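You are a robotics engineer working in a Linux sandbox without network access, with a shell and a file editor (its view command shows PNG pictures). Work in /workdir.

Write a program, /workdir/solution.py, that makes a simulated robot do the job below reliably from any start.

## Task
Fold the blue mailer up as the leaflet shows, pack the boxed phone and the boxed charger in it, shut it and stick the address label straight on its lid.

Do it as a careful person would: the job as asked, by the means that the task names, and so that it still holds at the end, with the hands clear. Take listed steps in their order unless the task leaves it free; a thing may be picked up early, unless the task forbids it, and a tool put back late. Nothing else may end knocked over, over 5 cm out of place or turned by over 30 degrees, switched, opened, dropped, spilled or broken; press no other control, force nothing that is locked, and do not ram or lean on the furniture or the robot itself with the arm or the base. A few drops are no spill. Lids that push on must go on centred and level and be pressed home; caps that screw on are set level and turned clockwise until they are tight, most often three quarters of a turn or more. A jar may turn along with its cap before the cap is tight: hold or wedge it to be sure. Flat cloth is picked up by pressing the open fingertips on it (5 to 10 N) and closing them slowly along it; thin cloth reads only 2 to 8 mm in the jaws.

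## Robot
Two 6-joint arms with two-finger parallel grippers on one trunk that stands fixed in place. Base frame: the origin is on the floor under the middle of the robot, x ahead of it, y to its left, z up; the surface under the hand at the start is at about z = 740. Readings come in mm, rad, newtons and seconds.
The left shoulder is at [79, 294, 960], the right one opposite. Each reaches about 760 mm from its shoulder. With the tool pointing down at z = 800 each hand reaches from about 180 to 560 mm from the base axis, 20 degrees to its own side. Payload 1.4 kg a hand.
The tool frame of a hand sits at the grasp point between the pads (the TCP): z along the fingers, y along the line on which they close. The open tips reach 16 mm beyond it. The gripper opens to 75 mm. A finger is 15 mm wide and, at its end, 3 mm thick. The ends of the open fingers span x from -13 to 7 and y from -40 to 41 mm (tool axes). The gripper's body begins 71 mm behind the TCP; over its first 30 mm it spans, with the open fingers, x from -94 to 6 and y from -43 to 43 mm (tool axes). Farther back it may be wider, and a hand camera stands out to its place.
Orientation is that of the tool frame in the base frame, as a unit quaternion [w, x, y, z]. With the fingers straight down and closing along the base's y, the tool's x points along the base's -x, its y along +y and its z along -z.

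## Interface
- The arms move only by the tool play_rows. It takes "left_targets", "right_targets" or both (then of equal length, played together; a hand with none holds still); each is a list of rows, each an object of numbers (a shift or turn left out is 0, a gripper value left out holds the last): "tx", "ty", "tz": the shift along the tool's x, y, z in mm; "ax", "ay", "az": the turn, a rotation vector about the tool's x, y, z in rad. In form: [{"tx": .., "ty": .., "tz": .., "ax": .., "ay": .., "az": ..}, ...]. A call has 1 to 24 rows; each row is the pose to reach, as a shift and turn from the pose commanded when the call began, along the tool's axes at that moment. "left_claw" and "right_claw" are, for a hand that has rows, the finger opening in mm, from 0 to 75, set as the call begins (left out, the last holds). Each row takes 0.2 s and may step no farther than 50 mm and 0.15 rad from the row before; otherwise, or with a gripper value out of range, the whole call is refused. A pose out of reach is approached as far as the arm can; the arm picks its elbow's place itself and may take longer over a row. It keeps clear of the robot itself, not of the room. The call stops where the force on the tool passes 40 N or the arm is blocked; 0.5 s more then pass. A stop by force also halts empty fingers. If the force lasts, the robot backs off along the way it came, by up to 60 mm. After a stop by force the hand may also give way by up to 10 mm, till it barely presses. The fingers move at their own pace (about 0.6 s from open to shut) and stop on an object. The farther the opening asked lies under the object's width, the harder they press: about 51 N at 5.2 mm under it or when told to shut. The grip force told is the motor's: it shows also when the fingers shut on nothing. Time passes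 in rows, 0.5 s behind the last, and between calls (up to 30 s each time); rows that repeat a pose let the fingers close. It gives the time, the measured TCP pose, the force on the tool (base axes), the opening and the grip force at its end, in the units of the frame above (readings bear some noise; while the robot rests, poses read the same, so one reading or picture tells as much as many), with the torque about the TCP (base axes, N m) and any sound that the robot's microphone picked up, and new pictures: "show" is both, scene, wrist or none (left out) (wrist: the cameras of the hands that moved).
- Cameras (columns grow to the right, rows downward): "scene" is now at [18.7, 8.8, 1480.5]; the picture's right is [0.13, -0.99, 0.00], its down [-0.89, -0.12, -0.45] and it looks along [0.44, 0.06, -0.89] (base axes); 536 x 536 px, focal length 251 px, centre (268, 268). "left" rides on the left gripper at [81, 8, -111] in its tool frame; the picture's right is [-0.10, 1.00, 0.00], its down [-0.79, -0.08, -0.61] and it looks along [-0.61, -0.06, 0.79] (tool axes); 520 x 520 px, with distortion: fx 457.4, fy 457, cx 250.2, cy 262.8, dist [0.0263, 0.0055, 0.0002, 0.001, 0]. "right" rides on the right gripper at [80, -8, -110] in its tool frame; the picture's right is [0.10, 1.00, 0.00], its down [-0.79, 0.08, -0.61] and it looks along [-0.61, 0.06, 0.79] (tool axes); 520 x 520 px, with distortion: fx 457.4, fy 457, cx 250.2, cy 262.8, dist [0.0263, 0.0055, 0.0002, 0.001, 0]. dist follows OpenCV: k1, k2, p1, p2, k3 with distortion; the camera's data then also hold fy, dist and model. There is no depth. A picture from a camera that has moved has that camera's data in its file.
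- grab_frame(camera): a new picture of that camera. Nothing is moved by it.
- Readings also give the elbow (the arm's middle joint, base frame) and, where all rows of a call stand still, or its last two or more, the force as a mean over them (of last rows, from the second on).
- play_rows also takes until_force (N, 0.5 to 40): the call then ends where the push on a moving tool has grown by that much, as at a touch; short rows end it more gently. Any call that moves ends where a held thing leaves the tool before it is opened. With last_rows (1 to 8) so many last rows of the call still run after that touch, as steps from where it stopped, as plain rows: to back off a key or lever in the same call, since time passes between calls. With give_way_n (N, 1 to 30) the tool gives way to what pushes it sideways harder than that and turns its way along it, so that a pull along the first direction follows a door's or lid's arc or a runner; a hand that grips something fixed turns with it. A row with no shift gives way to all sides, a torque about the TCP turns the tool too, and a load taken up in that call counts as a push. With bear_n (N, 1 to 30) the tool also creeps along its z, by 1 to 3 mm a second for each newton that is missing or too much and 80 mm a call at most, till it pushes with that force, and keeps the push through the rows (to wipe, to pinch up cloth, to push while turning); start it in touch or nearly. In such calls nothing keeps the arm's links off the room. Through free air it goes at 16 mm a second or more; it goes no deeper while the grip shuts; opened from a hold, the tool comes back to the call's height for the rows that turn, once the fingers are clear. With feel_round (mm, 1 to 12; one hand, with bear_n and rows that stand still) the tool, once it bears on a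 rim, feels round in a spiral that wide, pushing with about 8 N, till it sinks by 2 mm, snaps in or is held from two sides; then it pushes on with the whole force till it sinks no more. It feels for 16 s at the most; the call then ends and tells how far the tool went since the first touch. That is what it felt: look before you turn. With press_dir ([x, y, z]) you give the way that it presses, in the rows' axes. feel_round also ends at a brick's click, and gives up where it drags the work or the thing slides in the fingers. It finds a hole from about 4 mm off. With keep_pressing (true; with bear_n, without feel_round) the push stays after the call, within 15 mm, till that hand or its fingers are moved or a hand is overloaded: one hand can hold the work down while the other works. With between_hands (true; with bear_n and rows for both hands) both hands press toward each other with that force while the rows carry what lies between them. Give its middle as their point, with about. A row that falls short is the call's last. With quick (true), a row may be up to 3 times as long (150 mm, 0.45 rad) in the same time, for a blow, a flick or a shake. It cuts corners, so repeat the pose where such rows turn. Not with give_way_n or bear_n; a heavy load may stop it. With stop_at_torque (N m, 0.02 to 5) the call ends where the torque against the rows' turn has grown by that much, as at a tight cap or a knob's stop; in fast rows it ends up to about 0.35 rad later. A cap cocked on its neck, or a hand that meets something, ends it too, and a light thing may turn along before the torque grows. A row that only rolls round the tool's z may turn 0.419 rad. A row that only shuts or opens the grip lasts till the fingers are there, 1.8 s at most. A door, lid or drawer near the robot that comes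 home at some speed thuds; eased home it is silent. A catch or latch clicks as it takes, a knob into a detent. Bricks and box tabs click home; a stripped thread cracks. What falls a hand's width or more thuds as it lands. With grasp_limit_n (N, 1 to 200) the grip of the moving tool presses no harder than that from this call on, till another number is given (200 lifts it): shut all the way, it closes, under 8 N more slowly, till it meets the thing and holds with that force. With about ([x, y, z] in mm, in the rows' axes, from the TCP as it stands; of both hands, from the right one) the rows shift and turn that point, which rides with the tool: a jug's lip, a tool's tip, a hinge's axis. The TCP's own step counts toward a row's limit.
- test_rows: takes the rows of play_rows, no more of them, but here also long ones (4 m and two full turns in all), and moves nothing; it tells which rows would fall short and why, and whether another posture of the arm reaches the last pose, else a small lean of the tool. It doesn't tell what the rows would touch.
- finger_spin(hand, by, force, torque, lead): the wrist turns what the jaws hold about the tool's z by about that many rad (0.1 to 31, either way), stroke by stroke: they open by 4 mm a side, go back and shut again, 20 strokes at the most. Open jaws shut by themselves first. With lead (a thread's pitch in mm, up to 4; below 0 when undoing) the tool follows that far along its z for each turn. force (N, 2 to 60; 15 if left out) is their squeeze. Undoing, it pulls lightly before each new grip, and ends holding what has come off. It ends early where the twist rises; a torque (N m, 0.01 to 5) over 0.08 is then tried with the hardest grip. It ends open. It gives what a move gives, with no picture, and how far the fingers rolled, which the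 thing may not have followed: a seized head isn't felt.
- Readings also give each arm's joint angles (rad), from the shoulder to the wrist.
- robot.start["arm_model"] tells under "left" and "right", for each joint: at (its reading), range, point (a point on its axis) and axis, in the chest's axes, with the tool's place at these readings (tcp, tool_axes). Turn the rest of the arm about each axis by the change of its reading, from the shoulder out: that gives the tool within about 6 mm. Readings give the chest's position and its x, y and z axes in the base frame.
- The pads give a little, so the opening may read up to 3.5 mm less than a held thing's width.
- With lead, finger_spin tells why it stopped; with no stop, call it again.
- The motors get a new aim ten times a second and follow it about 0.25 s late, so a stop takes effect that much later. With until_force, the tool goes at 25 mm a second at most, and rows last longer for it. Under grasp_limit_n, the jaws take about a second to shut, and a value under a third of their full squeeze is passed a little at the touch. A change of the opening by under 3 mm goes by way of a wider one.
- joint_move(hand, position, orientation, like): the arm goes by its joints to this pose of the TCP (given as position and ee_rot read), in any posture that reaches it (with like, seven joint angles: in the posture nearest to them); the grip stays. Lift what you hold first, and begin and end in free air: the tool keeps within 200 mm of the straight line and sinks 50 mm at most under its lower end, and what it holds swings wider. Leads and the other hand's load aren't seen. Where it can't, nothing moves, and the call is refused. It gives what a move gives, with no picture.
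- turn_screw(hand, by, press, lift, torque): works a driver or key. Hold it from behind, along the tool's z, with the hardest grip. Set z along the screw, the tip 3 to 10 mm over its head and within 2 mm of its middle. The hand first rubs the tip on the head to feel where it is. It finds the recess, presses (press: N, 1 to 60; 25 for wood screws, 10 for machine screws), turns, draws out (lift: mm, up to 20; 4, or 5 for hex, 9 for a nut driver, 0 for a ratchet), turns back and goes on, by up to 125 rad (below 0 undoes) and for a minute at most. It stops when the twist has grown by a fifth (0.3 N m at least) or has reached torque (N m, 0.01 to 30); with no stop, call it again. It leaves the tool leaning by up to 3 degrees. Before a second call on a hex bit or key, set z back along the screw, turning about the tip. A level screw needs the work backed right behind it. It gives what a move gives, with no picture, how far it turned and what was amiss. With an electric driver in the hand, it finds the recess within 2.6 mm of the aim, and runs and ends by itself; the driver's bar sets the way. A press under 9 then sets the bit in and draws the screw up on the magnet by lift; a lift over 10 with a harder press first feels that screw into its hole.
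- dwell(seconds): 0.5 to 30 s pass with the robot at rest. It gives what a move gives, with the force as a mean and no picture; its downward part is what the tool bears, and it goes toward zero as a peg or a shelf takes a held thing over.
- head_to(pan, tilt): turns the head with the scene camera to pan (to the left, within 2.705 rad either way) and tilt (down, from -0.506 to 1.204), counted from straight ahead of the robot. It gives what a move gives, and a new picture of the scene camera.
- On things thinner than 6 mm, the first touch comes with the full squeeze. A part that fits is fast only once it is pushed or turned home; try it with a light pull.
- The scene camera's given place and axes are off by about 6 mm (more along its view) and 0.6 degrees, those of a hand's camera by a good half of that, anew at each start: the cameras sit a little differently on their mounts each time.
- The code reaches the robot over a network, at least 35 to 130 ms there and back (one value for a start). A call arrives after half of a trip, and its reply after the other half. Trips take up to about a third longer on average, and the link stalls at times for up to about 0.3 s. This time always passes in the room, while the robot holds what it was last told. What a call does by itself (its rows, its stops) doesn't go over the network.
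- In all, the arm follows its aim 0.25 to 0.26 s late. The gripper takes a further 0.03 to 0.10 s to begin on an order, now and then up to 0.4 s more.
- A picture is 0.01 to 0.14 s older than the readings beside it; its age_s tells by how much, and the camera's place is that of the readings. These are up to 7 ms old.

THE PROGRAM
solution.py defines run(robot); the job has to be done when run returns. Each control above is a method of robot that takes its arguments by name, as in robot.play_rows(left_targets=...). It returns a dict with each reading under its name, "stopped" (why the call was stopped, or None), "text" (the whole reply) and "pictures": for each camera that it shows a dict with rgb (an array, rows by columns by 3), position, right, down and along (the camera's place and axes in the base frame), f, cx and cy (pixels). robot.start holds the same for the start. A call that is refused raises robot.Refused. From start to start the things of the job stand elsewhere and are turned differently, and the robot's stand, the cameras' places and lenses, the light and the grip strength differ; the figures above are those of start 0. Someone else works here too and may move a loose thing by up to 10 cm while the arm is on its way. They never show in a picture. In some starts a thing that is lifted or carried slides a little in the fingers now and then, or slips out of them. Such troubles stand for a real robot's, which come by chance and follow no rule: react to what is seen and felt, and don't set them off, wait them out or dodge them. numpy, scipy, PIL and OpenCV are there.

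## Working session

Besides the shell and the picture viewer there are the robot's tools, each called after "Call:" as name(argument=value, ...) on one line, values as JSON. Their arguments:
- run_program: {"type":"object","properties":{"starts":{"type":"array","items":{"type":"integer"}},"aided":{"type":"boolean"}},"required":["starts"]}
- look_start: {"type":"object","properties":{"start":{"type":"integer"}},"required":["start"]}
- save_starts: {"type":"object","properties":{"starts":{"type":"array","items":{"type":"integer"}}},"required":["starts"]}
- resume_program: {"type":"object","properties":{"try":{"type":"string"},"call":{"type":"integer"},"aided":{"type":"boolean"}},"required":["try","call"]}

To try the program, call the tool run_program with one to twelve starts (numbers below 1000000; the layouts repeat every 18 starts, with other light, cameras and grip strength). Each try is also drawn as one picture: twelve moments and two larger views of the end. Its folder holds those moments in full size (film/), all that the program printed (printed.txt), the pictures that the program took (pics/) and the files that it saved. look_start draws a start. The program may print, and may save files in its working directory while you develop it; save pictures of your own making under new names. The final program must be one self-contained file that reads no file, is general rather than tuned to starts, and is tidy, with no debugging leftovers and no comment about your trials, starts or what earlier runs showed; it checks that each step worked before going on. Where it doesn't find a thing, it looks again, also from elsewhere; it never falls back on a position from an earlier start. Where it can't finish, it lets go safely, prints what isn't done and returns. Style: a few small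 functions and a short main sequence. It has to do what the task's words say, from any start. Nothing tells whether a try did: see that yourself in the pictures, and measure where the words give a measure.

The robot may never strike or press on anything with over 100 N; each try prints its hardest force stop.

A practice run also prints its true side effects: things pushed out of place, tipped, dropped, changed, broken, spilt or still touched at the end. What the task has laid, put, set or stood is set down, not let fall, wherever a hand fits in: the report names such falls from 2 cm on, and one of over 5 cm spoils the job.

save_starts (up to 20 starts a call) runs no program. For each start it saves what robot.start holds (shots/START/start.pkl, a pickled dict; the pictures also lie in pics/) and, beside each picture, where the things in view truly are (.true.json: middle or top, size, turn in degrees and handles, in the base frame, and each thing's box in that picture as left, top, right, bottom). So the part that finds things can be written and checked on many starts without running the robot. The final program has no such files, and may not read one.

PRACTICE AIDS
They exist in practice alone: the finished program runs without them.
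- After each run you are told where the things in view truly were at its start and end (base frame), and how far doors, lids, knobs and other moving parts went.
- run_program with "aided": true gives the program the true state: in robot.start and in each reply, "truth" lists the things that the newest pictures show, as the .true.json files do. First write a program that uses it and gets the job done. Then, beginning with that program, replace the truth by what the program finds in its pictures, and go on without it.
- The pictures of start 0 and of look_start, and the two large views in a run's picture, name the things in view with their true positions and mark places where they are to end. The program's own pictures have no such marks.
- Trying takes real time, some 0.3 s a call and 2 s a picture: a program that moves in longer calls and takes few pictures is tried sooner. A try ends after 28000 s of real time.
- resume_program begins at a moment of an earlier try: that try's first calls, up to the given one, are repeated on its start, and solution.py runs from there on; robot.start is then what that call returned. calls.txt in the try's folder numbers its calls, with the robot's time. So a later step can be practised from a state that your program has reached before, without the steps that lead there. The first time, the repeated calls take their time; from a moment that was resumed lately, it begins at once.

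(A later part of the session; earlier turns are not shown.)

Call:
run_program(starts=[198,199,200,201,202,203,204,205,206,207,208,209])

```text
start 198: the program ran to its end; ended at 1347 s after 729 calls; force stops 1, the hardest at 40 N; side effects: none; picture: runs/103_start198/film.png
truly, at the start (base frame, mm): blue mailer middle [376.0, 36.0, 741.0], turned -86.0 degrees; boxed phone middle [547.0, -158.0, 749.0], turned 46.0 degrees; blue mailer inside top [380.0, 37.0, 743.0], turned -86.0 degrees; boxed charger middle [366.0, -279.0, 750.0], turned 77.0 degrees; address label middle [414.0, 384.0, 815.0], turned -90.0 degrees; blue mailer right front ear middle [303.0, -82.0, 741.0], turned to -0.0 degrees (shut 90.0, open 0.0); blue mailer right wall top middle [388.0, -123.0, 741.0], turned to -0.0 degrees (shut 90.0, open 0.0); blue mailer right outer wall middle [385.0, -88.0, 741.0], turned to -0.0 degrees (shut 90.0, open 0.0); blue mailer right inner wall middle [391.0, -157.0, 741.0], turned to -0.0 degrees (shut 90.0, open 0.0); blue mailer left front ear middle [286.0, 142.0, 741.0], turned to -0.0 degrees (shut 90.0, open 0.0); blue mailer left outer wall middle [366.0, 161.0, 741.0], turned to -0.0 degrees (shut 90.0, open 0.0); blue mailer front wall middle [293.0, 30.0, 741.0], turned to 0.0 degrees (shut 90.0, open 0.0); blue mailer left wall top middle [363.0, 196.0, 741.0], turned to -0.0 degrees (shut 90.0, open 0.0); blue mailer right back ear middle [466.0, -70.0, 741.0], turned to 0.0 degrees (shut 90.0, open 0.0); blue mailer left inner wall middle [360.0, 229.0, 741.0], turned to -0.0 degrees (shut 90.0, open 0.0); blue mailer left back ear middle [448.0, 155.0, 741.0], turned to 0.0 degrees (shut 90.0, open 0.0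)
truly, at the end (base frame, mm): blue mailer middle [373.0, 42.0, 741.0], turned -90.0 degrees; address label middle [378.0, 23.0, 805.0], turned -90.0 degrees; blue mailer left wall top middle [373.0, 132.0, 805.0], turned to 84.0 degrees (shut 90.0, open 0.0); blue mailer left front ear middle [341.0, 132.0, 774.0], turned to 89.4 degrees (shut 90.0, open 0.0); blue mailer left outer wall middle [373.0, 135.0, 773.0], turned to 89.6 degrees (shut 90.0, open 0.0); blue mailer left lid wing middle [375.0, 124.0, 779.0], turned to 89.1 degrees (shut 90.0, open 0.0); blue mailer left inner wall middle [373.0, 128.0, 775.0], turned to 95.3 degrees (shut 90.0, open 0.0); label feeder middle [457.0, 384.0, 777.0], turned -90.0 degrees; blue mailer right wall top middle [374.0, -48.0, 805.0], turned to 87.3 degrees (shut 90.0, open 0.0); blue mailer lid middle [374.0, 42.0, 802.0], turned to 91.4 degrees (shut 90.0, open 0.0); blue mailer right front ear middle [341.0, -48.0, 774.0], turned to 89.7 degrees (shut 90.0, open 0.0); blue mailer front wall middle [318.0, 42.0, 772.0], turned to 83.1 degrees (shut 90.0, open 0.0); blue mailer tuck flap middle [324.0, 42.0, 772.0], turned to 88.0 degrees (shut 90.0, open 0.0); blue mailer right outer wall middle [374.0, -52.0, 773.0], turned to 89.6 degrees (shut 90.0, open 0.0); blue mailer right inner wall middle [374.0, -44.0, 774.0], turned to 92.0 degrees (shut 90.0, open 0.0); blue mailer right lid wing middle [375.0, -39.0, 779.0], turned to 91.8 degrees (shut 90.0, open 0.0)
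truly, parts that move: blue mailer right front ear turns from 90 (shut) to 0 (open) degrees: -0 at the start, -22.9 to 171.6 on the way, 89.7 at the end; blue mailer right wall top turns from 90 (shut) to 0 (open) degrees: -0 at the start, -0.5 to 89.7 on the way, 87.3 at the end; blue mailer right outer wall turns from 90 (shut) to 0 (open) degrees: -0 at the start, -0.7 to 92.1 on the way, 89.6 at the end; blue mailer right inner wall turns from 90 (shut) to 0 (open) degrees: -0 at the start, -0 to 108.5 on the way, 92 at the end; blue mailer left front ear turns from 90 (shut) to 0 (open) degrees: -0 at the start, -22.9 to 172 on the way, 89.4 at the end; blue mailer left outer wall turns from 90 (shut) to 0 (open) degrees: -0 at the start, -0 to 92 on the way, 89.6 at the end; blue mailer front wall turns from 90 (shut) to 0 (open) degrees: 0 at the start, 0 to 147.7 on the way, 83.1 at the end; blue mailer left wall top turns from 90 (shut) to 0 (open) degrees: -0 at the start, -1.3 to 90.2 on the way, 84 at the end

start 199: the program ran to its end; ended at 1559 s after 820 calls; force stops 1, the hardest at 40 N; side effects: none; picture: runs/103_start199/film.png
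truly, at the start (base frame, mm): blue mailer middle [463.0, 248.0, 741.0], turned -98.0 degrees; boxed phone middle [478.0, -124.0, 749.0], turned -39.0 degrees; blue mailer inside top [467.0, 248.0, 743.0], turned -98.0 degrees; boxed charger middle [563.0, 17.0, 750.0], turned 147.0 degrees; address label middle [390.0, 582.0, 815.0], turned -79.0 degrees; blue mailer front wall middle [381.0, 259.0, 741.0], turned to 0.0 degrees (shut 90.0, open 0.0); blue mailer left front ear middle [398.0, 371.0, 741.0], turned to -0.0 degrees (shut 90.0, open 0.0); blue mailer right front ear middle [367.0, 148.0, 741.0], turned to -0.0 degrees (shut 90.0, open 0.0); blue mailer right inner wall middle [437.0, 56.0, 741.0], turned to -0.0 degrees (shut 90.0, open 0.0); blue mailer right wall top middle [441.0, 90.0, 741.0], turned to -0.0 degrees (shut 90.0, open 0.0); blue mailer left outer wall middle [480.0, 372.0, 741.0], turned to 0.0 degrees (shut 90.0, open 0.0); blue mailer right outer wall middle [446.0, 124.0, 741.0], turned to -0.0 degrees (shut 90.0, open 0.0); blue mailer left wall top middle [485.0, 407.0, 741.0], turned to -0.0 degrees (shut 90.0, open 0.0); blue mailer left inner wall middle [490.0, 440.0, 742.0], turned to -0.0 degrees (shut 90.0, open 0.0); blue mailer back wall middle [546.0, 237.0, 741.0], turned to -0.0 degrees (shut 90.0, open 0.0); blue mailer left back ear middle [559.0, 349.0, 742.0], turned to 0.0 degrees (shut 90.0, open 0.0)
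truly, at the end (base frame, mm): blue mailer middle [357.0, 59.0, 741.0], turned -111.0 degrees; address label middle [346.0, 38.0, 804.0], turned -112.0 degrees; blue mailer left wall top middle [389.0, 143.0, 805.0], turned to 83.6 degrees (shut 90.0, open 0.0); blue mailer left front ear middle [359.0, 155.0, 774.0], turned to 89.4 degrees (shut 90.0, open 0.0); blue mailer left lid wing middle [388.0, 135.0, 779.0], turned to 89.1 degrees (shut 90.0, open 0.0); blue mailer left outer wall middle [391.0, 146.0, 773.0], turned to 89.6 degrees (shut 90.0, open 0.0); blue mailer left inner wall middle [388.0, 139.0, 775.0], turned to 95.7 degrees (shut 90.0, open 0.0); blue mailer front wall middle [305.0, 79.0, 772.0], turned to 83.0 degrees (shut 90.0, open 0.0); blue mailer tuck flap middle [311.0, 76.0, 772.0], turned to 88.0 degrees (shut 90.0, open 0.0); blue mailer lid middle [357.0, 59.0, 802.0], turned to 91.4 degrees (shut 90.0, open 0.0); blue mailer right wall top middle [325.0, -26.0, 805.0], turned to 87.6 degrees (shut 90.0, open 0.0); blue mailer right outer wall middle [324.0, -29.0, 773.0], turned to 89.6 degrees (shut 90.0, open 0.0); blue mailer right inner wall middle [326.0, -22.0, 774.0], turned to 91.8 degrees (shut 90.0, open 0.0); blue mailer right front ear middle [294.0, -14.0, 774.0], turned to 89.7 degrees (shut 90.0, open 0.0); blue mailer back wall middle [404.0, 41.0, 773.0], turned to 91.2 degrees (shut 90.0, open 0.0); label feeder middle [432.0, 590.0, 777.0], turned -79.0 degrees
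truly, parts that move: blue mailer front wall turns from 90 (shut) to 0 (open) degrees: 0 at the start, 0 to 147.4 on the way, 83 at the end; blue mailer left front ear turns from 90 (shut) to 0 (open) degrees: -0 at the start, -22.4 to 172 on the way, 89.4 at the end; blue mailer right front ear turns from 90 (shut) to 0 (open) degrees: -0 at the start, -22.4 to 172 on the way, 89.7 at the end; blue mailer right inner wall turns from 90 (shut) to 0 (open) degrees: -0 at the start, -0.3 to 106.9 on the way, 91.8 at the end; blue mailer right wall top turns from 90 (shut) to 0 (open) degrees: -0 at the start, -0.9 to 89.5 on the way, 87.6 at the end; blue mailer left outer wall turns from 90 (shut) to 0 (open) degrees: 0 at the start, 0 to 91.5 on the way, 89.6 at the end; blue mailer right outer wall turns from 90 (shut) to 0 (open) degrees: -0 at the start, -0.7 to 92.2 on the way, 89.6 at the end; blue mailer left wall top turns from 90 (shut) to 0 (open) degrees: -0 at the start, -1.1 to 90.6 on the way, 83.6 at the end

start 200: the program ran to its end; ended at 1530 s after 804 calls; force stops 2, the hardest at 40 N; side effects: none; picture: runs/103_start200/film.png
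truly, at the start (base frame, mm): blue mailer middle [428.0, 134.0, 742.0], turned -73.0 degrees; boxed phone middle [393.0, -251.0, 749.0], turned -35.0 degrees; blue mailer inside top [431.0, 135.0, 743.0], turned -73.0 degrees; boxed charger middle [574.0, -226.0, 750.0], turned -20.0 degrees; address label middle [444.0, 425.0, 815.0], turned -80.0 degrees; blue mailer left front ear middle [317.0, 218.0, 741.0], turned to -0.0 degrees (shut 90.0, open 0.0); blue mailer left outer wall middle [392.0, 253.0, 742.0], turned to -0.0 degrees (shut 90.0, open 0.0); blue mailer left wall top middle [382.0, 287.0, 742.0], turned to -0.0 degrees (shut 90.0, open 0.0); blue mailer left inner wall middle [372.0, 319.0, 742.0], turned to -0.0 degrees (shut 90.0, open 0.0); blue mailer front wall middle [348.0, 110.0, 741.0], turned to 0.0 degrees (shut 90.0, open 0.0); blue mailer right front ear middle [382.0, 3.0, 741.0], turned to -0.0 degrees (shut 90.0, open 0.0); blue mailer left back ear middle [474.0, 265.0, 742.0], turned to 0.0 degrees (shut 90.0, open 0.0); blue mailer back wall middle [507.0, 157.0, 742.0], turned to -0.0 degrees (shut 90.0, open 0.0); blue mailer right outer wall middle [463.0, 14.0, 742.0], turned to 0.0 degrees (shut 90.0, open 0.0); blue mailer right wall top middle [473.0, -20.0, 742.0], turned to -0.0 degrees (shut 90.0, open 0.0); blue mailer right inner wall middle [483.0, -52.0, 742.0], turned to -0.0 degrees (shut 90.0, open 0.0)
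truly, at the end (base frame, mm): blue mailer middle [376.0, 42.0, 741.0], turned -90.0 degrees; address label middle [383.0, 23.0, 804.0], turned -90.0 degrees; blue mailer left wall top middle [375.0, 132.0, 805.0], turned to 89.8 degrees (shut 90.0, open 0.0); blue mailer left front ear middle [343.0, 132.0, 774.0], turned to 89.4 degrees (shut 90.0, open 0.0); blue mailer left outer wall middle [375.0, 136.0, 773.0], turned to 89.6 degrees (shut 90.0, open 0.0); blue mailer left lid wing middle [377.0, 125.0, 779.0], turned to 89.0 degrees (shut 90.0, open 0.0); blue mailer left inner wall middle [375.0, 129.0, 774.0], turned to 89.5 degrees (shut 90.0, open 0.0); blue mailer right wall top middle [376.0, -48.0, 805.0], turned to 81.9 degrees (shut 90.0, open 0.0); blue mailer lid middle [376.0, 42.0, 802.0], turned to 91.4 degrees (shut 90.0, open 0.0); blue mailer right front ear middle [344.0, -48.0, 774.0], turned to 89.4 degrees (shut 90.0, open 0.0); blue mailer front wall middle [321.0, 42.0, 773.0], turned to 83.6 degrees (shut 90.0, open 0.0); blue mailer tuck flap middle [327.0, 42.0, 772.0], turned to 88.0 degrees (shut 90.0, open 0.0); label feeder middle [487.0, 433.0, 777.0], turned -80.0 degrees; blue mailer right outer wall middle [376.0, -51.0, 773.0], turned to 89.6 degrees (shut 90.0, open 0.0); blue mailer right inner wall middle [376.0, -44.0, 775.0], turned to 97.3 degrees (shut 90.0, open 0.0); blue mailer back wall middle [427.0, 43.0, 773.0], turned to 91.2 degrees (shut 90.0, open 0.0)
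truly, parts that move: blue mailer left front ear turns from 90 (shut) to 0 (open) degrees: -0 at the start, -24.3 to 172 on the way, 89.4 at the end; blue mailer left outer wall turns from 90 (shut) to 0 (open) degrees: -0 at the start, -0 to 91.7 on the way, 89.6 at the end; blue mailer left wall top turns from 90 (shut) to 0 (open) degrees: -0 at the start, -0.8 to 91.9 on the way, 89.8 at the end; blue mailer left inner wall turns from 90 (shut) to 0 (open) degrees: -0 at the start, -0.1 to 108.9 on the way, 89.5 at the end; blue mailer front wall turns from 90 (shut) to 0 (open) degrees: 0 at the start, 0 to 148.1 on the way, 83.6 at the end; blue mailer right front ear turns from 90 (shut) to 0 (open) degrees: -0 at the start, -24.3 to 172 on the way, 89.4 at the end; blue mailer left back ear turns from 90 (shut) to 0 (open) degrees: 0 at the start, -27.9 to 166.9 on the way, 89.5 at the end; blue mailer back wall turns from 90 (shut) to 0 (open) degrees: -0 at the start, -0.3 to 148.6 on the way, 91.2 at the end

start 201: the program ran to its end; ended at 1650 s after 827 calls; force stops 2, the hardest at 40 N; side effects: none; picture: runs/103_start201/film.png
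truly, at the start (base frame, mm): blue mailer middle [367.0, 50.0, 741.0], turned -96.0 degrees; boxed phone middle [354.0, -320.0, 749.0], turned 104.0 degrees; blue mailer inside top [371.0, 50.0, 743.0], turned -96.0 degrees; boxed charger middle [474.0, -181.0, 750.0], turned -45.0 degrees; address label middle [468.0, 358.0, 815.0], turned -101.0 degrees; blue mailer right inner wall middle [347.0, -143.0, 741.0], turned to -0.0 degrees (shut 90.0, open 0.0); blue mailer right wall top middle [351.0, -109.0, 741.0], turned to -0.0 degrees (shut 90.0, open 0.0); blue mailer right outer wall middle [354.0, -74.0, 741.0], turned to -0.0 degrees (shut 90.0, open 0.0); blue mailer right front ear middle [274.0, -53.0, 741.0], turned to -0.0 degrees (shut 90.0, open 0.0); blue mailer right back ear middle [437.0, -70.0, 741.0], turned to 0.0 degrees (shut 90.0, open 0.0); blue mailer left front ear middle [298.0, 171.0, 741.0], turned to -0.0 degrees (shut 90.0, open 0.0); blue mailer left outer wall middle [380.0, 174.0, 741.0], turned to -0.0 degrees (shut 90.0, open 0.0); blue mailer front wall middle [285.0, 59.0, 741.0], turned to 0.0 degrees (shut 90.0, open 0.0); blue mailer left wall top middle [384.0, 209.0, 741.0], turned to -0.0 degrees (shut 90.0, open 0.0); blue mailer left inner wall middle [387.0, 243.0, 741.0], turned to -0.0 degrees (shut 90.0, open 0.0); blue mailer right lid wing middle [520.0, -71.0, 741.0], turned to 0.0 degrees (shut 90.0, open 0.0)
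truly, at the end (base frame, mm): blue mailer middle [366.0, -59.0, 741.0], turned -86.0 degrees; boxed phone middle [354.0, -320.0, 749.0], turned 104.0 degrees; blue mailer inside top [370.0, -59.0, 743.0], turned -86.0 degrees; boxed charger middle [501.0, -244.0, 750.0], turned -45.0 degrees; address label middle [468.0, 358.0, 815.0], turned -101.0 degrees; blue mailer left lid wing middle [422.0, 50.0, 854.0], turned to 3.6 degrees (shut 90.0, open 0.0); blue mailer right lid wing middle [437.0, -159.0, 854.0], turned to 5.9 degrees (shut 90.0, open 0.0); blue mailer right inner wall middle [374.0, -162.0, 806.0], turned to 71.1 degrees (shut 90.0, open 0.0); blue mailer right wall top middle [377.0, -191.0, 794.0], turned to 41.1 degrees (shut 90.0, open 0.0); blue mailer tuck flap middle [442.0, -54.0, 931.0], turned to -0.7 degrees (shut 90.0, open 0.0); blue mailer left wall top middle [359.0, 31.0, 805.0], turned to 87.1 degrees (shut 90.0, open 0.0); blue mailer right outer wall middle [375.0, -172.0, 766.0], turned to 51.6 degrees (shut 90.0, open 0.0); blue mailer left back ear middle [392.0, 33.0, 774.0], turned to 89.4 degrees (shut 90.0, open 0.0); blue mailer right back ear middle [406.0, -147.0, 774.0], turned to 88.2 degrees (shut 90.0, open 0.0); blue mailer lid middle [432.0, -54.0, 854.0], turned to -0.6 degrees (shut 90.0, open 0.0); blue mailer left outer wall middle [359.0, 34.0, 773.0], turned to 89.5 degrees (shut 90.0, open 0.0)
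truly, parts that move: blue mailer right inner wall turns from 90 (shut) to 0 (open) degrees: -0 at the start, -0 to 118.6 on the way, 71.1 at the end; blue mailer right wall top turns from 90 (shut) to 0 (open) degrees: -0 at the start, -1.7 to 71.9 on the way, 41.1 at the end; blue mailer right outer wall turns from 90 (shut) to 0 (open) degrees: -0 at the start, -0.7 to 91.1 on the way, 51.6 at the end; blue mailer right front ear turns from 90 (shut) to 0 (open) degrees: -0 at the start, -24.7 to 172 on the way, 88.2 at the end; blue mailer right back ear turns from 90 (shut) to 0 (open) degrees: 0 at the start, -29.4 to 172 on the way, 88.2 at the end; blue mailer left front ear turns from 90 (shut) to 0 (open) degrees: -0 at the start, -24.7 to 172 on the way, 89.4 at the end; blue mailer left outer wall turns from 90 (shut) to 0 (open) degrees: -0 at the start, -0 to 91.5 on the way, 89.5 at the end; blue mailer front wall turns from 90 (shut) to 0 (open) degrees: 0 at the start, 0 to 148.3 on the way, 83.1 at the end
Not done: fold the right wall, pack the phone, pack the charger, fold the left wing, fold the right wing, fold the tuck flap, shut the lid, press the lid home, stick the label on (it does not work).

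start 202: the program ran to its end; ended at 1484 s after 796 calls; force stops 1, the hardest at 40 N; side effects: none; picture: runs/103_start202/film.png
truly, at the start (base frame, mm): blue mailer middle [440.0, -14.0, 741.0], turned -105.0 degrees; boxed phone middle [364.0, -302.0, 749.0], turned 64.0 degrees; blue mailer inside top [444.0, -15.0, 743.0], turned -105.0 degrees; boxed charger middle [546.0, -330.0, 750.0], turned -28.0 degrees; address label middle [462.0, 419.0, 815.0], turned -104.0 degrees; blue mailer left front ear middle [391.0, 116.0, 741.0], turned to -0.0 degrees (shut 90.0, open 0.0); blue mailer front wall middle [360.0, 8.0, 741.0], turned to 0.0 degrees (shut 90.0, open 0.0); blue mailer left outer wall middle [473.0, 107.0, 741.0], turned to -0.0 degrees (shut 90.0, open 0.0); blue mailer left wall top middle [482.0, 140.0, 741.0], turned to -0.0 degrees (shut 90.0, open 0.0); blue mailer left inner wall middle [491.0, 173.0, 741.0], turned to -0.0 degrees (shut 90.0, open 0.0); blue mailer right front ear middle [331.0, -101.0, 741.0], turned to -0.0 degrees (shut 90.0, open 0.0); blue mailer left back ear middle [548.0, 73.0, 741.0], turned to 0.0 degrees (shut 90.0, open 0.0); blue mailer back wall middle [520.0, -36.0, 741.0], turned to -0.0 degrees (shut 90.0, open 0.0); blue mailer right outer wall middle [407.0, -134.0, 741.0], turned to -0.0 degrees (shut 90.0, open 0.0); label feeder middle [504.0, 409.0, 777.0], turned -104.0 degrees; blue mailer right wall top middle [397.0, -168.0, 741.0], turned to -0.0 degrees (shut 90.0, open 0.0)
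truly, at the end (base frame, mm): blue mailer middle [357.0, 66.0, 741.0], turned -109.0 degrees; address label middle [353.0, 45.0, 804.0], turned -109.0 degrees; blue mailer left wall top middle [386.0, 151.0, 805.0], turned to 81.9 degrees (shut 90.0, open 0.0); blue mailer left front ear middle [355.0, 161.0, 774.0], turned to 89.4 degrees (shut 90.0, open 0.0); blue mailer left lid wing middle [384.0, 143.0, 779.0], turned to 89.1 degrees (shut 90.0, open 0.0); blue mailer left outer wall middle [387.0, 154.0, 773.0], turned to 89.6 degrees (shut 90.0, open 0.0); blue mailer left inner wall middle [384.0, 147.0, 775.0], turned to 97.4 degrees (shut 90.0, open 0.0); blue mailer front wall middle [304.0, 83.0, 772.0], turned to 82.8 degrees (shut 90.0, open 0.0); blue mailer tuck flap middle [310.0, 81.0, 772.0], turned to 88.0 degrees (shut 90.0, open 0.0); blue mailer lid middle [357.0, 65.0, 802.0], turned to 91.4 degrees (shut 90.0, open 0.0); blue mailer right wall top middle [328.0, -20.0, 805.0], turned to 85.9 degrees (shut 90.0, open 0.0); label feeder middle [504.0, 409.0, 777.0], turned -104.0 degrees; blue mailer right outer wall middle [326.0, -23.0, 773.0], turned to 89.6 degrees (shut 90.0, open 0.0); blue mailer right front ear middle [297.0, -9.0, 774.0], turned to 89.8 degrees (shut 90.0, open 0.0); blue mailer right inner wall middle [329.0, -16.0, 774.0], turned to 93.4 degrees (shut 90.0, open 0.0); blue mailer back wall middle [405.0, 49.0, 773.0], turned to 91.2 degrees (shut 90.0, open 0.0)
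truly, parts that move: blue mailer left front ear turns from 90 (shut) to 0 (open) degrees: -0 at the start, -20.4 to 172 on the way, 89.4 at the end; blue mailer front wall turns from 90 (shut) to 0 (open) degrees: 0 at the start, 0 to 146.2 on the way, 82.8 at the end; blue mailer left outer wall turns from 90 (shut) to 0 (open) degrees: -0 at the start, -0.1 to 91.7 on the way, 89.6 at the end; blue mailer left wall top turns from 90 (shut) to 0 (open) degrees: -0 at the start, -0.9 to 91.7 on the way, 81.9 at the end; blue mailer left inner wall turns from 90 (shut) to 0 (open) degrees: -0 at the start, -0 to 106.8 on the way, 97.4 at the end; blue mailer right front ear turns from 90 (shut) to 0 (open) degrees: -0 at the start, -20.4 to 172 on the way, 89.8 at the end; blue mailer left back ear turns from 90 (shut) to 0 (open) degrees: 0 at the start, -29.9 to 172 on the way, 89.5 at the end; blue mailer back wall turns from 90 (shut) to 0 (open) degrees: -0 at the start, -0.4 to 148.5 on the way, 91.2 at the end

start 203: the program ran to its end; ended at 1558 s after 839 calls; force stops 3, the hardest at 40 N; side effects: none; picture: runs/103_start203/film.png
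truly, at the start (base frame, mm): blue mailer middle [419.0, 102.0, 741.0], turned -121.0 degrees; boxed phone middle [368.0, -188.0, 749.0], turned 177.0 degrees; blue mailer inside top [423.0, 100.0, 743.0], turned -121.0 degrees; boxed charger middle [546.0, -204.0, 750.0], turned 47.0 degrees; address label middle [375.0, 544.0, 815.0], turned -94.0 degrees; blue mailer right inner wall middle [320.0, -65.0, 741.0], turned to -0.0 degrees (shut 90.0, open 0.0); blue mailer right wall top middle [338.0, -35.0, 741.0], turned to -0.0 degrees (shut 90.0, open 0.0); blue mailer left front ear middle [407.0, 240.0, 741.0], turned to -0.0 degrees (shut 90.0, open 0.0); blue mailer right outer wall middle [355.0, -5.0, 741.0], turned to -0.0 degrees (shut 90.0, open 0.0); blue mailer front wall middle [348.0, 144.0, 741.0], turned to 0.0 degrees (shut 90.0, open 0.0); blue mailer right front ear middle [292.0, 47.0, 741.0], turned to -0.0 degrees (shut 90.0, open 0.0); blue mailer right back ear middle [432.0, -36.0, 741.0], turned to 0.0 degrees (shut 90.0, open 0.0); blue mailer left outer wall middle [483.0, 210.0, 741.0], turned to -0.0 degrees (shut 90.0, open 0.0); blue mailer left wall top middle [501.0, 239.0, 741.0], turned to -0.0 degrees (shut 90.0, open 0.0); blue mailer left inner wall middle [518.0, 269.0, 741.0], turned to -0.0 degrees (shut 90.0, open 0.0); blue mailer right lid wing middle [507.0, -72.0, 741.0], turned to 0.0 degrees (shut 90.0, open 0.0)
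truly, at the end (base frame, mm): blue mailer middle [351.0, 147.0, 741.0], turned -96.0 degrees; address label middle [349.0, 130.0, 804.0], turned -96.0 degrees; blue mailer left wall top middle [360.0, 237.0, 805.0], turned to 83.4 degrees (shut 90.0, open 0.0); blue mailer left front ear middle [327.0, 240.0, 774.0], turned to 89.5 degrees (shut 90.0, open 0.0); blue mailer left lid wing middle [361.0, 228.0, 779.0], turned to 91.7 degrees (shut 90.0, open 0.0); blue mailer left inner wall middle [360.0, 233.0, 775.0], turned to 95.9 degrees (shut 90.0, open 0.0); blue mailer left outer wall middle [360.0, 240.0, 773.0], turned to 89.6 degrees (shut 90.0, open 0.0); blue mailer lid middle [351.0, 147.0, 802.0], turned to 91.4 degrees (shut 90.0, open 0.0); blue mailer front wall middle [296.0, 153.0, 772.0], turned to 82.7 degrees (shut 90.0, open 0.0); blue mailer tuck flap middle [302.0, 152.0, 772.0], turned to 88.0 degrees (shut 90.0, open 0.0); blue mailer back wall middle [401.0, 142.0, 773.0], turned to 91.2 degrees (shut 90.0, open 0.0); blue mailer right wall top middle [342.0, 57.0, 805.0], turned to 84.1 degrees (shut 90.0, open 0.0); blue mailer right front ear middle [309.0, 61.0, 774.0], turned to 89.7 degrees (shut 90.0, open 0.0); blue mailer right inner wall middle [342.0, 61.0, 775.0], turned to 95.2 degrees (shut 90.0, open 0.0); blue mailer right outer wall middle [341.0, 54.0, 773.0], turned to 89.6 degrees (shut 90.0, open 0.0); label feeder middle [418.0, 542.0, 777.0], turned -94.0 degrees
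truly, parts that move: blue mailer right inner wall turns from 90 (shut) to 0 (open) degrees: -0 at the start, -0.1 to 105.4 on the way, 95.2 at the end; blue mailer right wall top turns from 90 (shut) to 0 (open) degrees: -0 at the start, -1.6 to 87.9 on the way, 84.1 at the end; blue mailer left front ear turns from 90 (shut) to 0 (open) degrees: -0 at the start, -23.2 to 172 on the way, 89.5 at the end; blue mailer right outer wall turns from 90 (shut) to 0 (open) degrees: -0 at the start, -0.7 to 92.1 on the way, 89.6 at the end; blue mailer front wall turns from 90 (shut) to 0 (open) degrees: 0 at the start, 0 to 147.7 on the way, 82.7 at the end; blue mailer right front ear turns from 90 (shut) to 0 (open) degrees: -0 at the start, -23.2 to 168.6 on the way, 89.7 at the end; blue mailer right back ear turns from 90 (shut) to 0 (open) degrees: 0 at the start, -26.8 to 172 on the way, 89.5 at the end; blue mailer left outer wall turns from 90 (shut) to 0 (open) degrees: -0 at the start, -0.1 to 92 on the way, 89.6 at the end

start 204: the program ran to its end; ended at 1368 s after 736 calls; force stops 1, the hardest at 40 N; side effects: none; picture: runs/103_start204/film.png
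truly, at the start (base frame, mm): blue mailer middle [364.0, 65.0, 741.0], turned -57.0 degrees; boxed phone middle [240.0, -214.0, 749.0], turned -38.0 degrees; blue mailer inside top [367.0, 67.0, 743.0], turned -57.0 degrees; boxed charger middle [351.0, -260.0, 750.0], turned 174.0 degrees; address label middle [397.0, 407.0, 815.0], turned -68.0 degrees; blue mailer right front ear middle [357.0, -74.0, 741.0], turned to -0.0 degrees (shut 90.0, open 0.0); blue mailer front wall middle [295.0, 19.0, 741.0], turned to 0.0 degrees (shut 90.0, open 0.0); blue mailer right outer wall middle [432.0, -40.0, 741.0], turned to -0.0 degrees (shut 90.0, open 0.0); blue mailer right wall top middle [451.0, -69.0, 741.0], turned to -0.0 degrees (shut 90.0, open 0.0); blue mailer left outer wall middle [296.0, 169.0, 741.0], turned to -0.0 degrees (shut 90.0, open 0.0); blue mailer left wall top middle [277.0, 199.0, 741.0], turned to -0.0 degrees (shut 90.0, open 0.0); blue mailer right inner wall middle [470.0, -98.0, 741.0], turned to -0.0 degrees (shut 90.0, open 0.0); blue mailer left inner wall middle [258.0, 227.0, 741.0], turned to -0.0 degrees (shut 90.0, open 0.0); blue mailer left front ear middle [234.0, 114.0, 741.0], turned to -0.0 degrees (shut 90.0, open 0.0); blue mailer left back ear middle [371.0, 203.0, 741.0], turned to 0.0 degrees (shut 90.0, open 0.0); blue mailer back wall middle [434.0, 110.0, 741.0], turned to -0.0 degrees (shut 90.0, open 0.0)
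truly, at the end (base frame, mm): blue mailer middle [347.0, 54.0, 741.0], turned -92.0 degrees; address label middle [350.0, 34.0, 805.0], turned -92.0 degrees; blue mailer left wall top middle [350.0, 144.0, 805.0], turned to 85.3 degrees (shut 90.0, open 0.0); blue mailer left front ear middle [317.0, 145.0, 774.0], turned to 89.7 degrees (shut 90.0, open 0.0); blue mailer left outer wall middle [350.0, 147.0, 773.0], turned to 89.6 degrees (shut 90.0, open 0.0); blue mailer left lid wing middle [351.0, 136.0, 779.0], turned to 89.1 degrees (shut 90.0, open 0.0); blue mailer left inner wall middle [350.0, 140.0, 774.0], turned to 94.0 degrees (shut 90.0, open 0.0); label feeder middle [437.0, 423.0, 777.0], turned -68.0 degrees; blue mailer lid middle [347.0, 54.0, 802.0], turned to 91.4 degrees (shut 90.0, open 0.0); blue mailer front wall middle [291.0, 56.0, 772.0], turned to 82.9 degrees (shut 90.0, open 0.0); blue mailer right wall top middle [343.0, -36.0, 805.0], turned to 78.5 degrees (shut 90.0, open 0.0); blue mailer tuck flap middle [298.0, 56.0, 772.0], turned to 88.0 degrees (shut 90.0, open 0.0); blue mailer right front ear middle [310.0, -35.0, 774.0], turned to 89.4 degrees (shut 90.0, open 0.0); blue mailer right outer wall middle [343.0, -40.0, 773.0], turned to 89.7 degrees (shut 90.0, open 0.0); blue mailer right inner wall middle [343.0, -33.0, 775.0], turned to 100.7 degrees (shut 90.0, open 0.0); blue mailer back wall middle [397.0, 52.0, 773.0], turned to 91.2 degrees (shut 90.0, open 0.0)
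truly, parts that move: blue mailer right front ear turns from 90 (shut) to 0 (open) degrees: -0 at the start, -22.3 to 172 on the way, 89.4 at the end; blue mailer front wall turns from 90 (shut) to 0 (open) degrees: 0 at the start, 0 to 147.4 on the way, 82.9 at the end; blue mailer right outer wall turns from 90 (shut) to 0 (open) degrees: -0 at the start, -0.8 to 92 on the way, 89.7 at the end; blue mailer right wall top turns from 90 (shut) to 0 (open) degrees: -0 at the start, -0.5 to 87.9 on the way, 78.5 at the end; blue mailer left outer wall turns from 90 (shut) to 0 (open) degrees: -0 at the start, -0 to 91.6 on the way, 89.6 at the end; blue mailer left wall top turns from 90 (shut) to 0 (open) degrees: -0 at the start, -1.6 to 90.9 on the way, 85.3 at the end; blue mailer right inner wall turns from 90 (shut) to 0 (open) degrees: -0 at the start, -0.6 to 108.9 on the way, 100.7 at the end; blue mailer left inner wall turns from 90 (shut) to 0 (open) degrees: -0 at the start, -0 to 108.8 on the way, 94 at the end

start 205: the program ran to its end; ended at 1407 s after 747 calls; force stops 1, the hardest at 40 N; side effects: none; picture: runs/103_start205/film.png
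truly, at the start (base frame, mm): blue mailer middle [420.0, 10.0, 741.0], turned -79.0 degrees; boxed phone middle [402.0, -365.0, 749.0], turned 33.0 degrees; blue mailer inside top [424.0, 11.0, 743.0], turned -79.0 degrees; boxed charger middle [501.0, -314.0, 750.0], turned -18.0 degrees; address label middle [353.0, 388.0, 815.0], turned -109.0 degrees; blue mailer left front ear middle [320.0, 106.0, 741.0], turned to -0.0 degrees (shut 90.0, open 0.0); blue mailer front wall middle [339.0, -5.0, 741.0], turned to 0.0 degrees (shut 90.0, open 0.0); blue mailer left outer wall middle [398.0, 133.0, 741.0], turned to -0.0 degrees (shut 90.0, open 0.0); blue mailer left wall top middle [391.0, 167.0, 741.0], turned to -0.0 degrees (shut 90.0, open 0.0); blue mailer left inner wall middle [385.0, 200.0, 741.0], turned to -0.0 degrees (shut 90.0, open 0.0); blue mailer right front ear middle [361.0, -116.0, 741.0], turned to -0.0 degrees (shut 90.0, open 0.0); blue mailer left back ear middle [480.0, 136.0, 741.0], turned to 0.0 degrees (shut 90.0, open 0.0); blue mailer back wall middle [502.0, 25.0, 741.0], turned to -0.0 degrees (shut 90.0, open 0.0); blue mailer right outer wall middle [443.0, -113.0, 741.0], turned to -0.0 degrees (shut 90.0, open 0.0); blue mailer right wall top middle [450.0, -147.0, 741.0], turned to -0.0 degrees (shut 90.0, open 0.0); blue mailer right inner wall middle [456.0, -181.0, 741.0], turned to -0.0 degrees (shut 90.0, open 0.0)
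truly, at the end (base frame, mm): blue mailer middle [368.0, 60.0, 741.0], turned -111.0 degrees; address label middle [361.0, 39.0, 805.0], turned -112.0 degrees; label feeder middle [393.0, 373.0, 777.0], turned -109.0 degrees; blue mailer left wall top middle [401.0, 144.0, 805.0], turned to 82.6 degrees (shut 90.0, open 0.0); blue mailer left front ear middle [370.0, 156.0, 774.0], turned to 89.7 degrees (shut 90.0, open 0.0); blue mailer left lid wing middle [399.0, 136.0, 779.0], turned to 89.1 degrees (shut 90.0, open 0.0); blue mailer left outer wall middle [402.0, 147.0, 773.0], turned to 89.6 degrees (shut 90.0, open 0.0); blue mailer left inner wall middle [399.0, 140.0, 775.0], turned to 96.6 degrees (shut 90.0, open 0.0); blue mailer front wall middle [316.0, 80.0, 772.0], turned to 82.5 degrees (shut 90.0, open 0.0); blue mailer tuck flap middle [322.0, 78.0, 772.0], turned to 88.0 degrees (shut 90.0, open 0.0); blue mailer lid middle [368.0, 60.0, 802.0], turned to 91.4 degrees (shut 90.0, open 0.0); blue mailer right wall top middle [335.0, -24.0, 805.0], turned to 81.2 degrees (shut 90.0, open 0.0); blue mailer right outer wall middle [334.0, -27.0, 773.0], turned to 89.6 degrees (shut 90.0, open 0.0); blue mailer right inner wall middle [336.0, -21.0, 775.0], turned to 98.0 degrees (shut 90.0, open 0.0); blue mailer right front ear middle [304.0, -12.0, 774.0], turned to 89.4 degrees (shut 90.0, open 0.0); blue mailer back wall middle [415.0, 41.0, 773.0], turned to 91.2 degrees (shut 90.0, open 0.0)
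truly, parts that move: blue mailer left front ear turns from 90 (shut) to 0 (open) degrees: -0 at the start, -24.4 to 172 on the way, 89.7 at the end; blue mailer front wall turns from 90 (shut) to 0 (open) degrees: 0 at the start, 0 to 148.3 on the way, 82.5 at the end; blue mailer left outer wall turns from 90 (shut) to 0 (open) degrees: -0 at the start, -0.1 to 91.7 on the way, 89.6 at the end; blue mailer left wall top turns from 90 (shut) to 0 (open) degrees: -0 at the start, -0.6 to 91 on the way, 82.6 at the end; blue mailer left inner wall turns from 90 (shut) to 0 (open) degrees: -0 at the start, -0.1 to 107.2 on the way, 96.6 at the end; blue mailer right front ear turns from 90 (shut) to 0 (open) degrees: -0 at the start, -24.4 to 171.7 on the way, 89.4 at the end; blue mailer left back ear turns from 90 (shut) to 0 (open) degrees: 0 at the start, -27.6 to 172 on the way, 89.5 at the end; blue mailer back wall turns from 90 (shut) to 0 (open) degrees: -0 at the start, -0.4 to 148.3 on the way, 91.2 at the end

start 206: the program ran to its end; ended at 1585 s after 825 calls; force stops 0; side effects: none; picture: runs/103_start206/film.png
truly, at the start (base frame, mm): blue mailer middle [440.0, 92.0, 741.0], turned -70.0 degrees; boxed phone middle [627.0, -104.0, 749.0], turned -108.0 degrees; blue mailer inside top [443.0, 93.0, 743.0], turned -70.0 degrees; boxed charger middle [430.0, -237.0, 750.0], turned 1.0 degrees; address label middle [416.0, 495.0, 815.0], turned -69.0 degrees; blue mailer left front ear middle [324.0, 169.0, 741.0], turned to -0.0 degrees (shut 90.0, open 0.0); blue mailer left outer wall middle [397.0, 209.0, 741.0], turned to 0.0 degrees (shut 90.0, open 0.0); blue mailer left wall top middle [385.0, 242.0, 741.0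], turned to 0.0 degrees (shut 90.0, open 0.0); blue mailer left inner wall middle [373.0, 274.0, 741.0], turned to 0.0 degrees (shut 90.0, open 0.0); blue mailer left back ear middle [478.0, 225.0, 741.0], turned to 0.0 degrees (shut 90.0, open 0.0); blue mailer front wall middle [362.0, 63.0, 742.0], turned to 0.0 degrees (shut 90.0, open 0.0); blue mailer right front ear middle [402.0, -42.0, 742.0], turned to -0.0 degrees (shut 90.0, open 0.0); blue mailer back wall middle [518.0, 120.0, 741.0], turned to 0.0 degrees (shut 90.0, open 0.0); blue mailer left lid wing middle [558.0, 247.0, 741.0], turned to 0.0 degrees (shut 90.0, open 0.0); blue mailer lid middle [594.0, 148.0, 741.0], turned to -0.0 degrees (shut 90.0, open 0.0); blue mailer right outer wall middle [482.0, -26.0, 742.0], turned to -0.0 degrees (shut 90.0, open 0.0)
truly, at the end (base frame, mm): blue mailer middle [362.0, 30.0, 741.0], turned -89.0 degrees; address label middle [364.0, 11.0, 805.0], turned -89.0 degrees; blue mailer left wall top middle [360.0, 120.0, 805.0], turned to 80.9 degrees (shut 90.0, open 0.0); blue mailer left front ear middle [327.0, 120.0, 774.0], turned to 89.4 degrees (shut 90.0, open 0.0); blue mailer left outer wall middle [360.0, 124.0, 773.0], turned to 89.6 degrees (shut 90.0, open 0.0); blue mailer left lid wing middle [361.0, 113.0, 779.0], turned to 89.1 degrees (shut 90.0, open 0.0); blue mailer left inner wall middle [360.0, 117.0, 775.0], turned to 98.4 degrees (shut 90.0, open 0.0); blue mailer right wall top middle [364.0, -60.0, 805.0], turned to 85.8 degrees (shut 90.0, open 0.0); blue mailer right front ear middle [331.0, -60.0, 774.0], turned to 89.7 degrees (shut 90.0, open 0.0); blue mailer right outer wall middle [364.0, -63.0, 773.0], turned to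 89.6 degrees (shut 90.0, open 0.0); blue mailer lid middle [362.0, 30.0, 802.0], turned to 91.4 degrees (shut 90.0, open 0.0); blue mailer right lid wing middle [365.0, -52.0, 779.0], turned to 89.1 degrees (shut 90.0, open 0.0); blue mailer right inner wall middle [364.0, -56.0, 774.0], turned to 93.5 degrees (shut 90.0, open 0.0); blue mailer front wall middle [306.0, 29.0, 772.0], turned to 82.8 degrees (shut 90.0, open 0.0); blue mailer tuck flap middle [313.0, 29.0, 772.0], turned to 88.0 degrees (shut 90.0, open 0.0); label feeder middle [456.0, 510.0, 777.0], turned -69.0 degrees
truly, parts that move: blue mailer left front ear turns from 90 (shut) to 0 (open) degrees: -0 at the start, -19.2 to 172 on the way, 89.4 at the end; blue mailer left outer wall turns from 90 (shut) to 0 (open) degrees: 0 at the start, 0 to 91.8 on the way, 89.6 at the end; blue mailer left wall top turns from 90 (shut) to 0 (open) degrees: 0 at the start, -1.6 to 87.4 on the way, 80.9 at the end; blue mailer left inner wall turns from 90 (shut) to 0 (open) degrees: 0 at the start, -0.1 to 108.2 on the way, 98.4 at the end; blue mailer left back ear turns from 90 (shut) to 0 (open) degrees: 0 at the start, -27.1 to 172 on the way, 89.5 at the end; blue mailer front wall turns from 90 (shut) to 0 (open) degrees: 0 at the start, 0 to 145.1 on the way, 82.8 at the end; blue mailer right front ear turns from 90 (shut) to 0 (open) degrees: -0 at the start, -19.2 to 172 on the way, 89.7 at the end; blue mailer back wall turns from 90 (shut) to 0 (open) degrees: 0 at the start, -0.4 to 148.1 on the way, 91.2 at the end

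start 207: the program ran to its end; ended at 1917 s after 1036 calls; force stops 1, the hardest at 40 N; side effects: none; picture: runs/103_start207/film.png
truly, at the start (base frame, mm): blue mailer middle [317.0, 37.0, 741.0], turned -120.0 degrees; boxed phone middle [257.0, -281.0, 749.0], turned -20.0 degrees; blue mailer inside top [320.0, 35.0, 743.0], turned -120.0 degrees; boxed charger middle [465.0, -353.0, 750.0], turned 142.0 degrees; address label middle [405.0, 331.0, 815.0], turned -70.0 degrees; blue mailer right lid wing middle [406.0, -136.0, 741.0], turned to 0.0 degrees (shut 90.0, open 0.0); blue mailer right back ear middle [330.0, -101.0, 741.0], turned to 0.0 degrees (shut 90.0, open 0.0); blue mailer front wall middle [245.0, 79.0, 741.0], turned to 0.0 degrees (shut 90.0, open 0.0); blue mailer left outer wall middle [379.0, 145.0, 741.0], turned to -0.0 degrees (shut 90.0, open 0.0); blue mailer left front ear middle [303.0, 176.0, 741.0], turned to -0.0 degrees (shut 90.0, open 0.0); blue mailer back wall middle [388.0, -5.0, 741.0], turned to -0.0 degrees (shut 90.0, open 0.0); blue mailer left wall top middle [397.0, 175.0, 741.0], turned to -0.0 degrees (shut 90.0, open 0.0); blue mailer left back ear middle [444.0, 93.0, 741.0], turned to 0.0 degrees (shut 90.0, open 0.0); blue mailer right wall top middle [236.0, -101.0, 741.0], turned to -0.0 degrees (shut 90.0, open 0.0); blue mailer right inner wall middle [219.0, -130.0, 741.0], turned to -0.0 degrees (shut 90.0, open 0.0); blue mailer right outer wall middle [254.0, -71.0, 741.0], turned to -0.0 degrees (shut 90.0, open 0.0)
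truly, at the end (base frame, mm): blue mailer middle [374.0, 18.0, 741.0], turned -86.0 degrees; address label middle [378.0, -2.0, 805.0], turned -87.0 degrees; blue mailer left wall top middle [368.0, 108.0, 804.0], turned to 93.8 degrees (shut 90.0, open 0.0); label feeder middle [446.0, 346.0, 777.0], turned -70.0 degrees; blue mailer left front ear middle [336.0, 105.0, 774.0], turned to 89.4 degrees (shut 90.0, open 0.0); blue mailer left outer wall middle [368.0, 111.0, 773.0], turned to 89.6 degrees (shut 90.0, open 0.0); blue mailer left lid wing middle [370.0, 100.0, 779.0], turned to 89.0 degrees (shut 90.0, open 0.0); blue mailer left inner wall middle [368.0, 104.0, 773.0], turned to 85.6 degrees (shut 90.0, open 0.0); blue mailer right wall top middle [380.0, -72.0, 805.0], turned to 86.4 degrees (shut 90.0, open 0.0); blue mailer right front ear middle [349.0, -74.0, 774.0], turned to 89.4 degrees (shut 90.0, open 0.0); blue mailer right outer wall middle [380.0, -76.0, 773.0], turned to 89.6 degrees (shut 90.0, open 0.0); blue mailer right lid wing middle [381.0, -64.0, 779.0], turned to 89.1 degrees (shut 90.0, open 0.0); blue mailer right inner wall middle [380.0, -69.0, 774.0], turned to 92.9 degrees (shut 90.0, open 0.0); blue mailer lid middle [374.0, 18.0, 802.0], turned to 91.4 degrees (shut 90.0, open 0.0); blue mailer front wall middle [320.0, 14.0, 773.0], turned to 84.7 degrees (shut 90.0, open 0.0); blue mailer tuck flap middle [325.0, 14.0, 772.0], turned to 88.0 degrees (shut 90.0, open 0.0)
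truly, parts that move: blue mailer right lid wing turns from 90 (shut) to 0 (open) degrees: 0 at the start, 0 to 172 on the way, 89.1 at the end; blue mailer right back ear turns from 90 (shut) to 0 (open) degrees: 0 at the start, -25.4 to 171.9 on the way, 89.5 at the end; blue mailer front wall turns from 90 (shut) to 0 (open) degrees: 0 at the start, 0 to 148.1 on the way, 84.7 at the end; blue mailer left outer wall turns from 90 (shut) to 0 (open) degrees: -0 at the start, -0 to 92 on the way, 89.6 at the end; blue mailer left front ear turns from 90 (shut) to 0 (open) degrees: -0 at the start, -24 to 172 on the way, 89.4 at the end; blue mailer back wall turns from 90 (shut) to 0 (open) degrees: -0 at the start, -2.5 to 148 on the way, 91.2 at the end; blue mailer left wall top turns from 90 (shut) to 0 (open) degrees: -0 at the start, -0.1 to 94 on the way, 93.8 at the end; blue mailer left back ear turns from 90 (shut) to 0 (open) degrees: 0 at the start, -25.4 to 172 on the way, 90.2 at the end

start 208: the program ran to its end; ended at 1546 s after 828 calls; force stops 0; side effects: none; picture: runs/103_start208/film.png
truly, at the start (base frame, mm): blue mailer middle [416.0, 26.0, 741.0], turned -72.0 degrees; boxed phone middle [413.0, -379.0, 749.0], turned -5.0 degrees; blue mailer inside top [420.0, 27.0, 743.0], turned -72.0 degrees; boxed charger middle [514.0, -248.0, 750.0], turned -82.0 degrees; address label middle [425.0, 374.0, 815.0], turned -102.0 degrees; blue mailer right front ear middle [374.0, -107.0, 741.0], turned to -0.0 degrees (shut 90.0, open 0.0); blue mailer left front ear middle [303.0, 107.0, 741.0], turned to -0.0 degrees (shut 90.0, open 0.0); blue mailer left outer wall middle [377.0, 144.0, 741.0], turned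 to -0.0 degrees (shut 90.0, open 0.0); blue mailer left wall top middle [366.0, 177.0, 741.0], turned to -0.0 degrees (shut 90.0, open 0.0); blue mailer right inner wall middle [477.0, -158.0, 741.0], turned to -0.0 degrees (shut 90.0, open 0.0); blue mailer right wall top middle [466.0, -126.0, 741.0], turned to -0.0 degrees (shut 90.0, open 0.0); blue mailer left inner wall middle [355.0, 210.0, 741.0], turned to -0.0 degrees (shut 90.0, open 0.0); blue mailer front wall middle [337.0, 0.0, 741.0], turned to 0.0 degrees (shut 90.0, open 0.0); blue mailer right outer wall middle [455.0, -93.0, 741.0], turned to -0.0 degrees (shut 90.0, open 0.0); blue mailer left back ear middle [458.0, 158.0, 741.0], turned to 0.0 degrees (shut 90.0, open 0.0); blue mailer back wall middle [495.0, 52.0, 741.0], turned to -0.0 degrees (shut 90.0, open 0.0)
truly, at the end (base frame, mm): blue mailer middle [373.0, 26.0, 741.0], turned -90.0 degrees; address label middle [374.0, 6.0, 804.0], turned -90.0 degrees; blue mailer left wall top middle [373.0, 117.0, 804.0], turned to 94.1 degrees (shut 90.0, open 0.0); blue mailer left front ear middle [342.0, 117.0, 773.0], turned to 89.4 degrees (shut 90.0, open 0.0); blue mailer left outer wall middle [373.0, 120.0, 773.0], turned to 89.6 degrees (shut 90.0, open 0.0); blue mailer left lid wing middle [375.0, 108.0, 779.0], turned to 91.7 degrees (shut 90.0, open 0.0); blue mailer left inner wall middle [373.0, 113.0, 773.0], turned to 85.3 degrees (shut 90.0, open 0.0); label feeder middle [467.0, 365.0, 777.0], turned -102.0 degrees; blue mailer right wall top middle [373.0, -64.0, 805.0], turned to 83.1 degrees (shut 90.0, open 0.0); blue mailer right front ear middle [341.0, -64.0, 773.0], turned to 89.4 degrees (shut 90.0, open 0.0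); blue mailer right outer wall middle [373.0, -67.0, 773.0], turned to 89.6 degrees (shut 90.0, open 0.0); blue mailer right inner wall middle [373.0, -60.0, 775.0], turned to 96.2 degrees (shut 90.0, open 0.0); blue mailer right lid wing middle [374.0, -55.0, 779.0], turned to 91.5 degrees (shut 90.0, open 0.0); blue mailer lid middle [373.0, 26.0, 802.0], turned to 91.4 degrees (shut 90.0, open 0.0); blue mailer front wall middle [319.0, 27.0, 773.0], turned to 84.9 degrees (shut 90.0, open 0.0); blue mailer tuck flap middle [324.0, 27.0, 772.0], turned to 88.0 degrees (shut 90.0, open 0.0)
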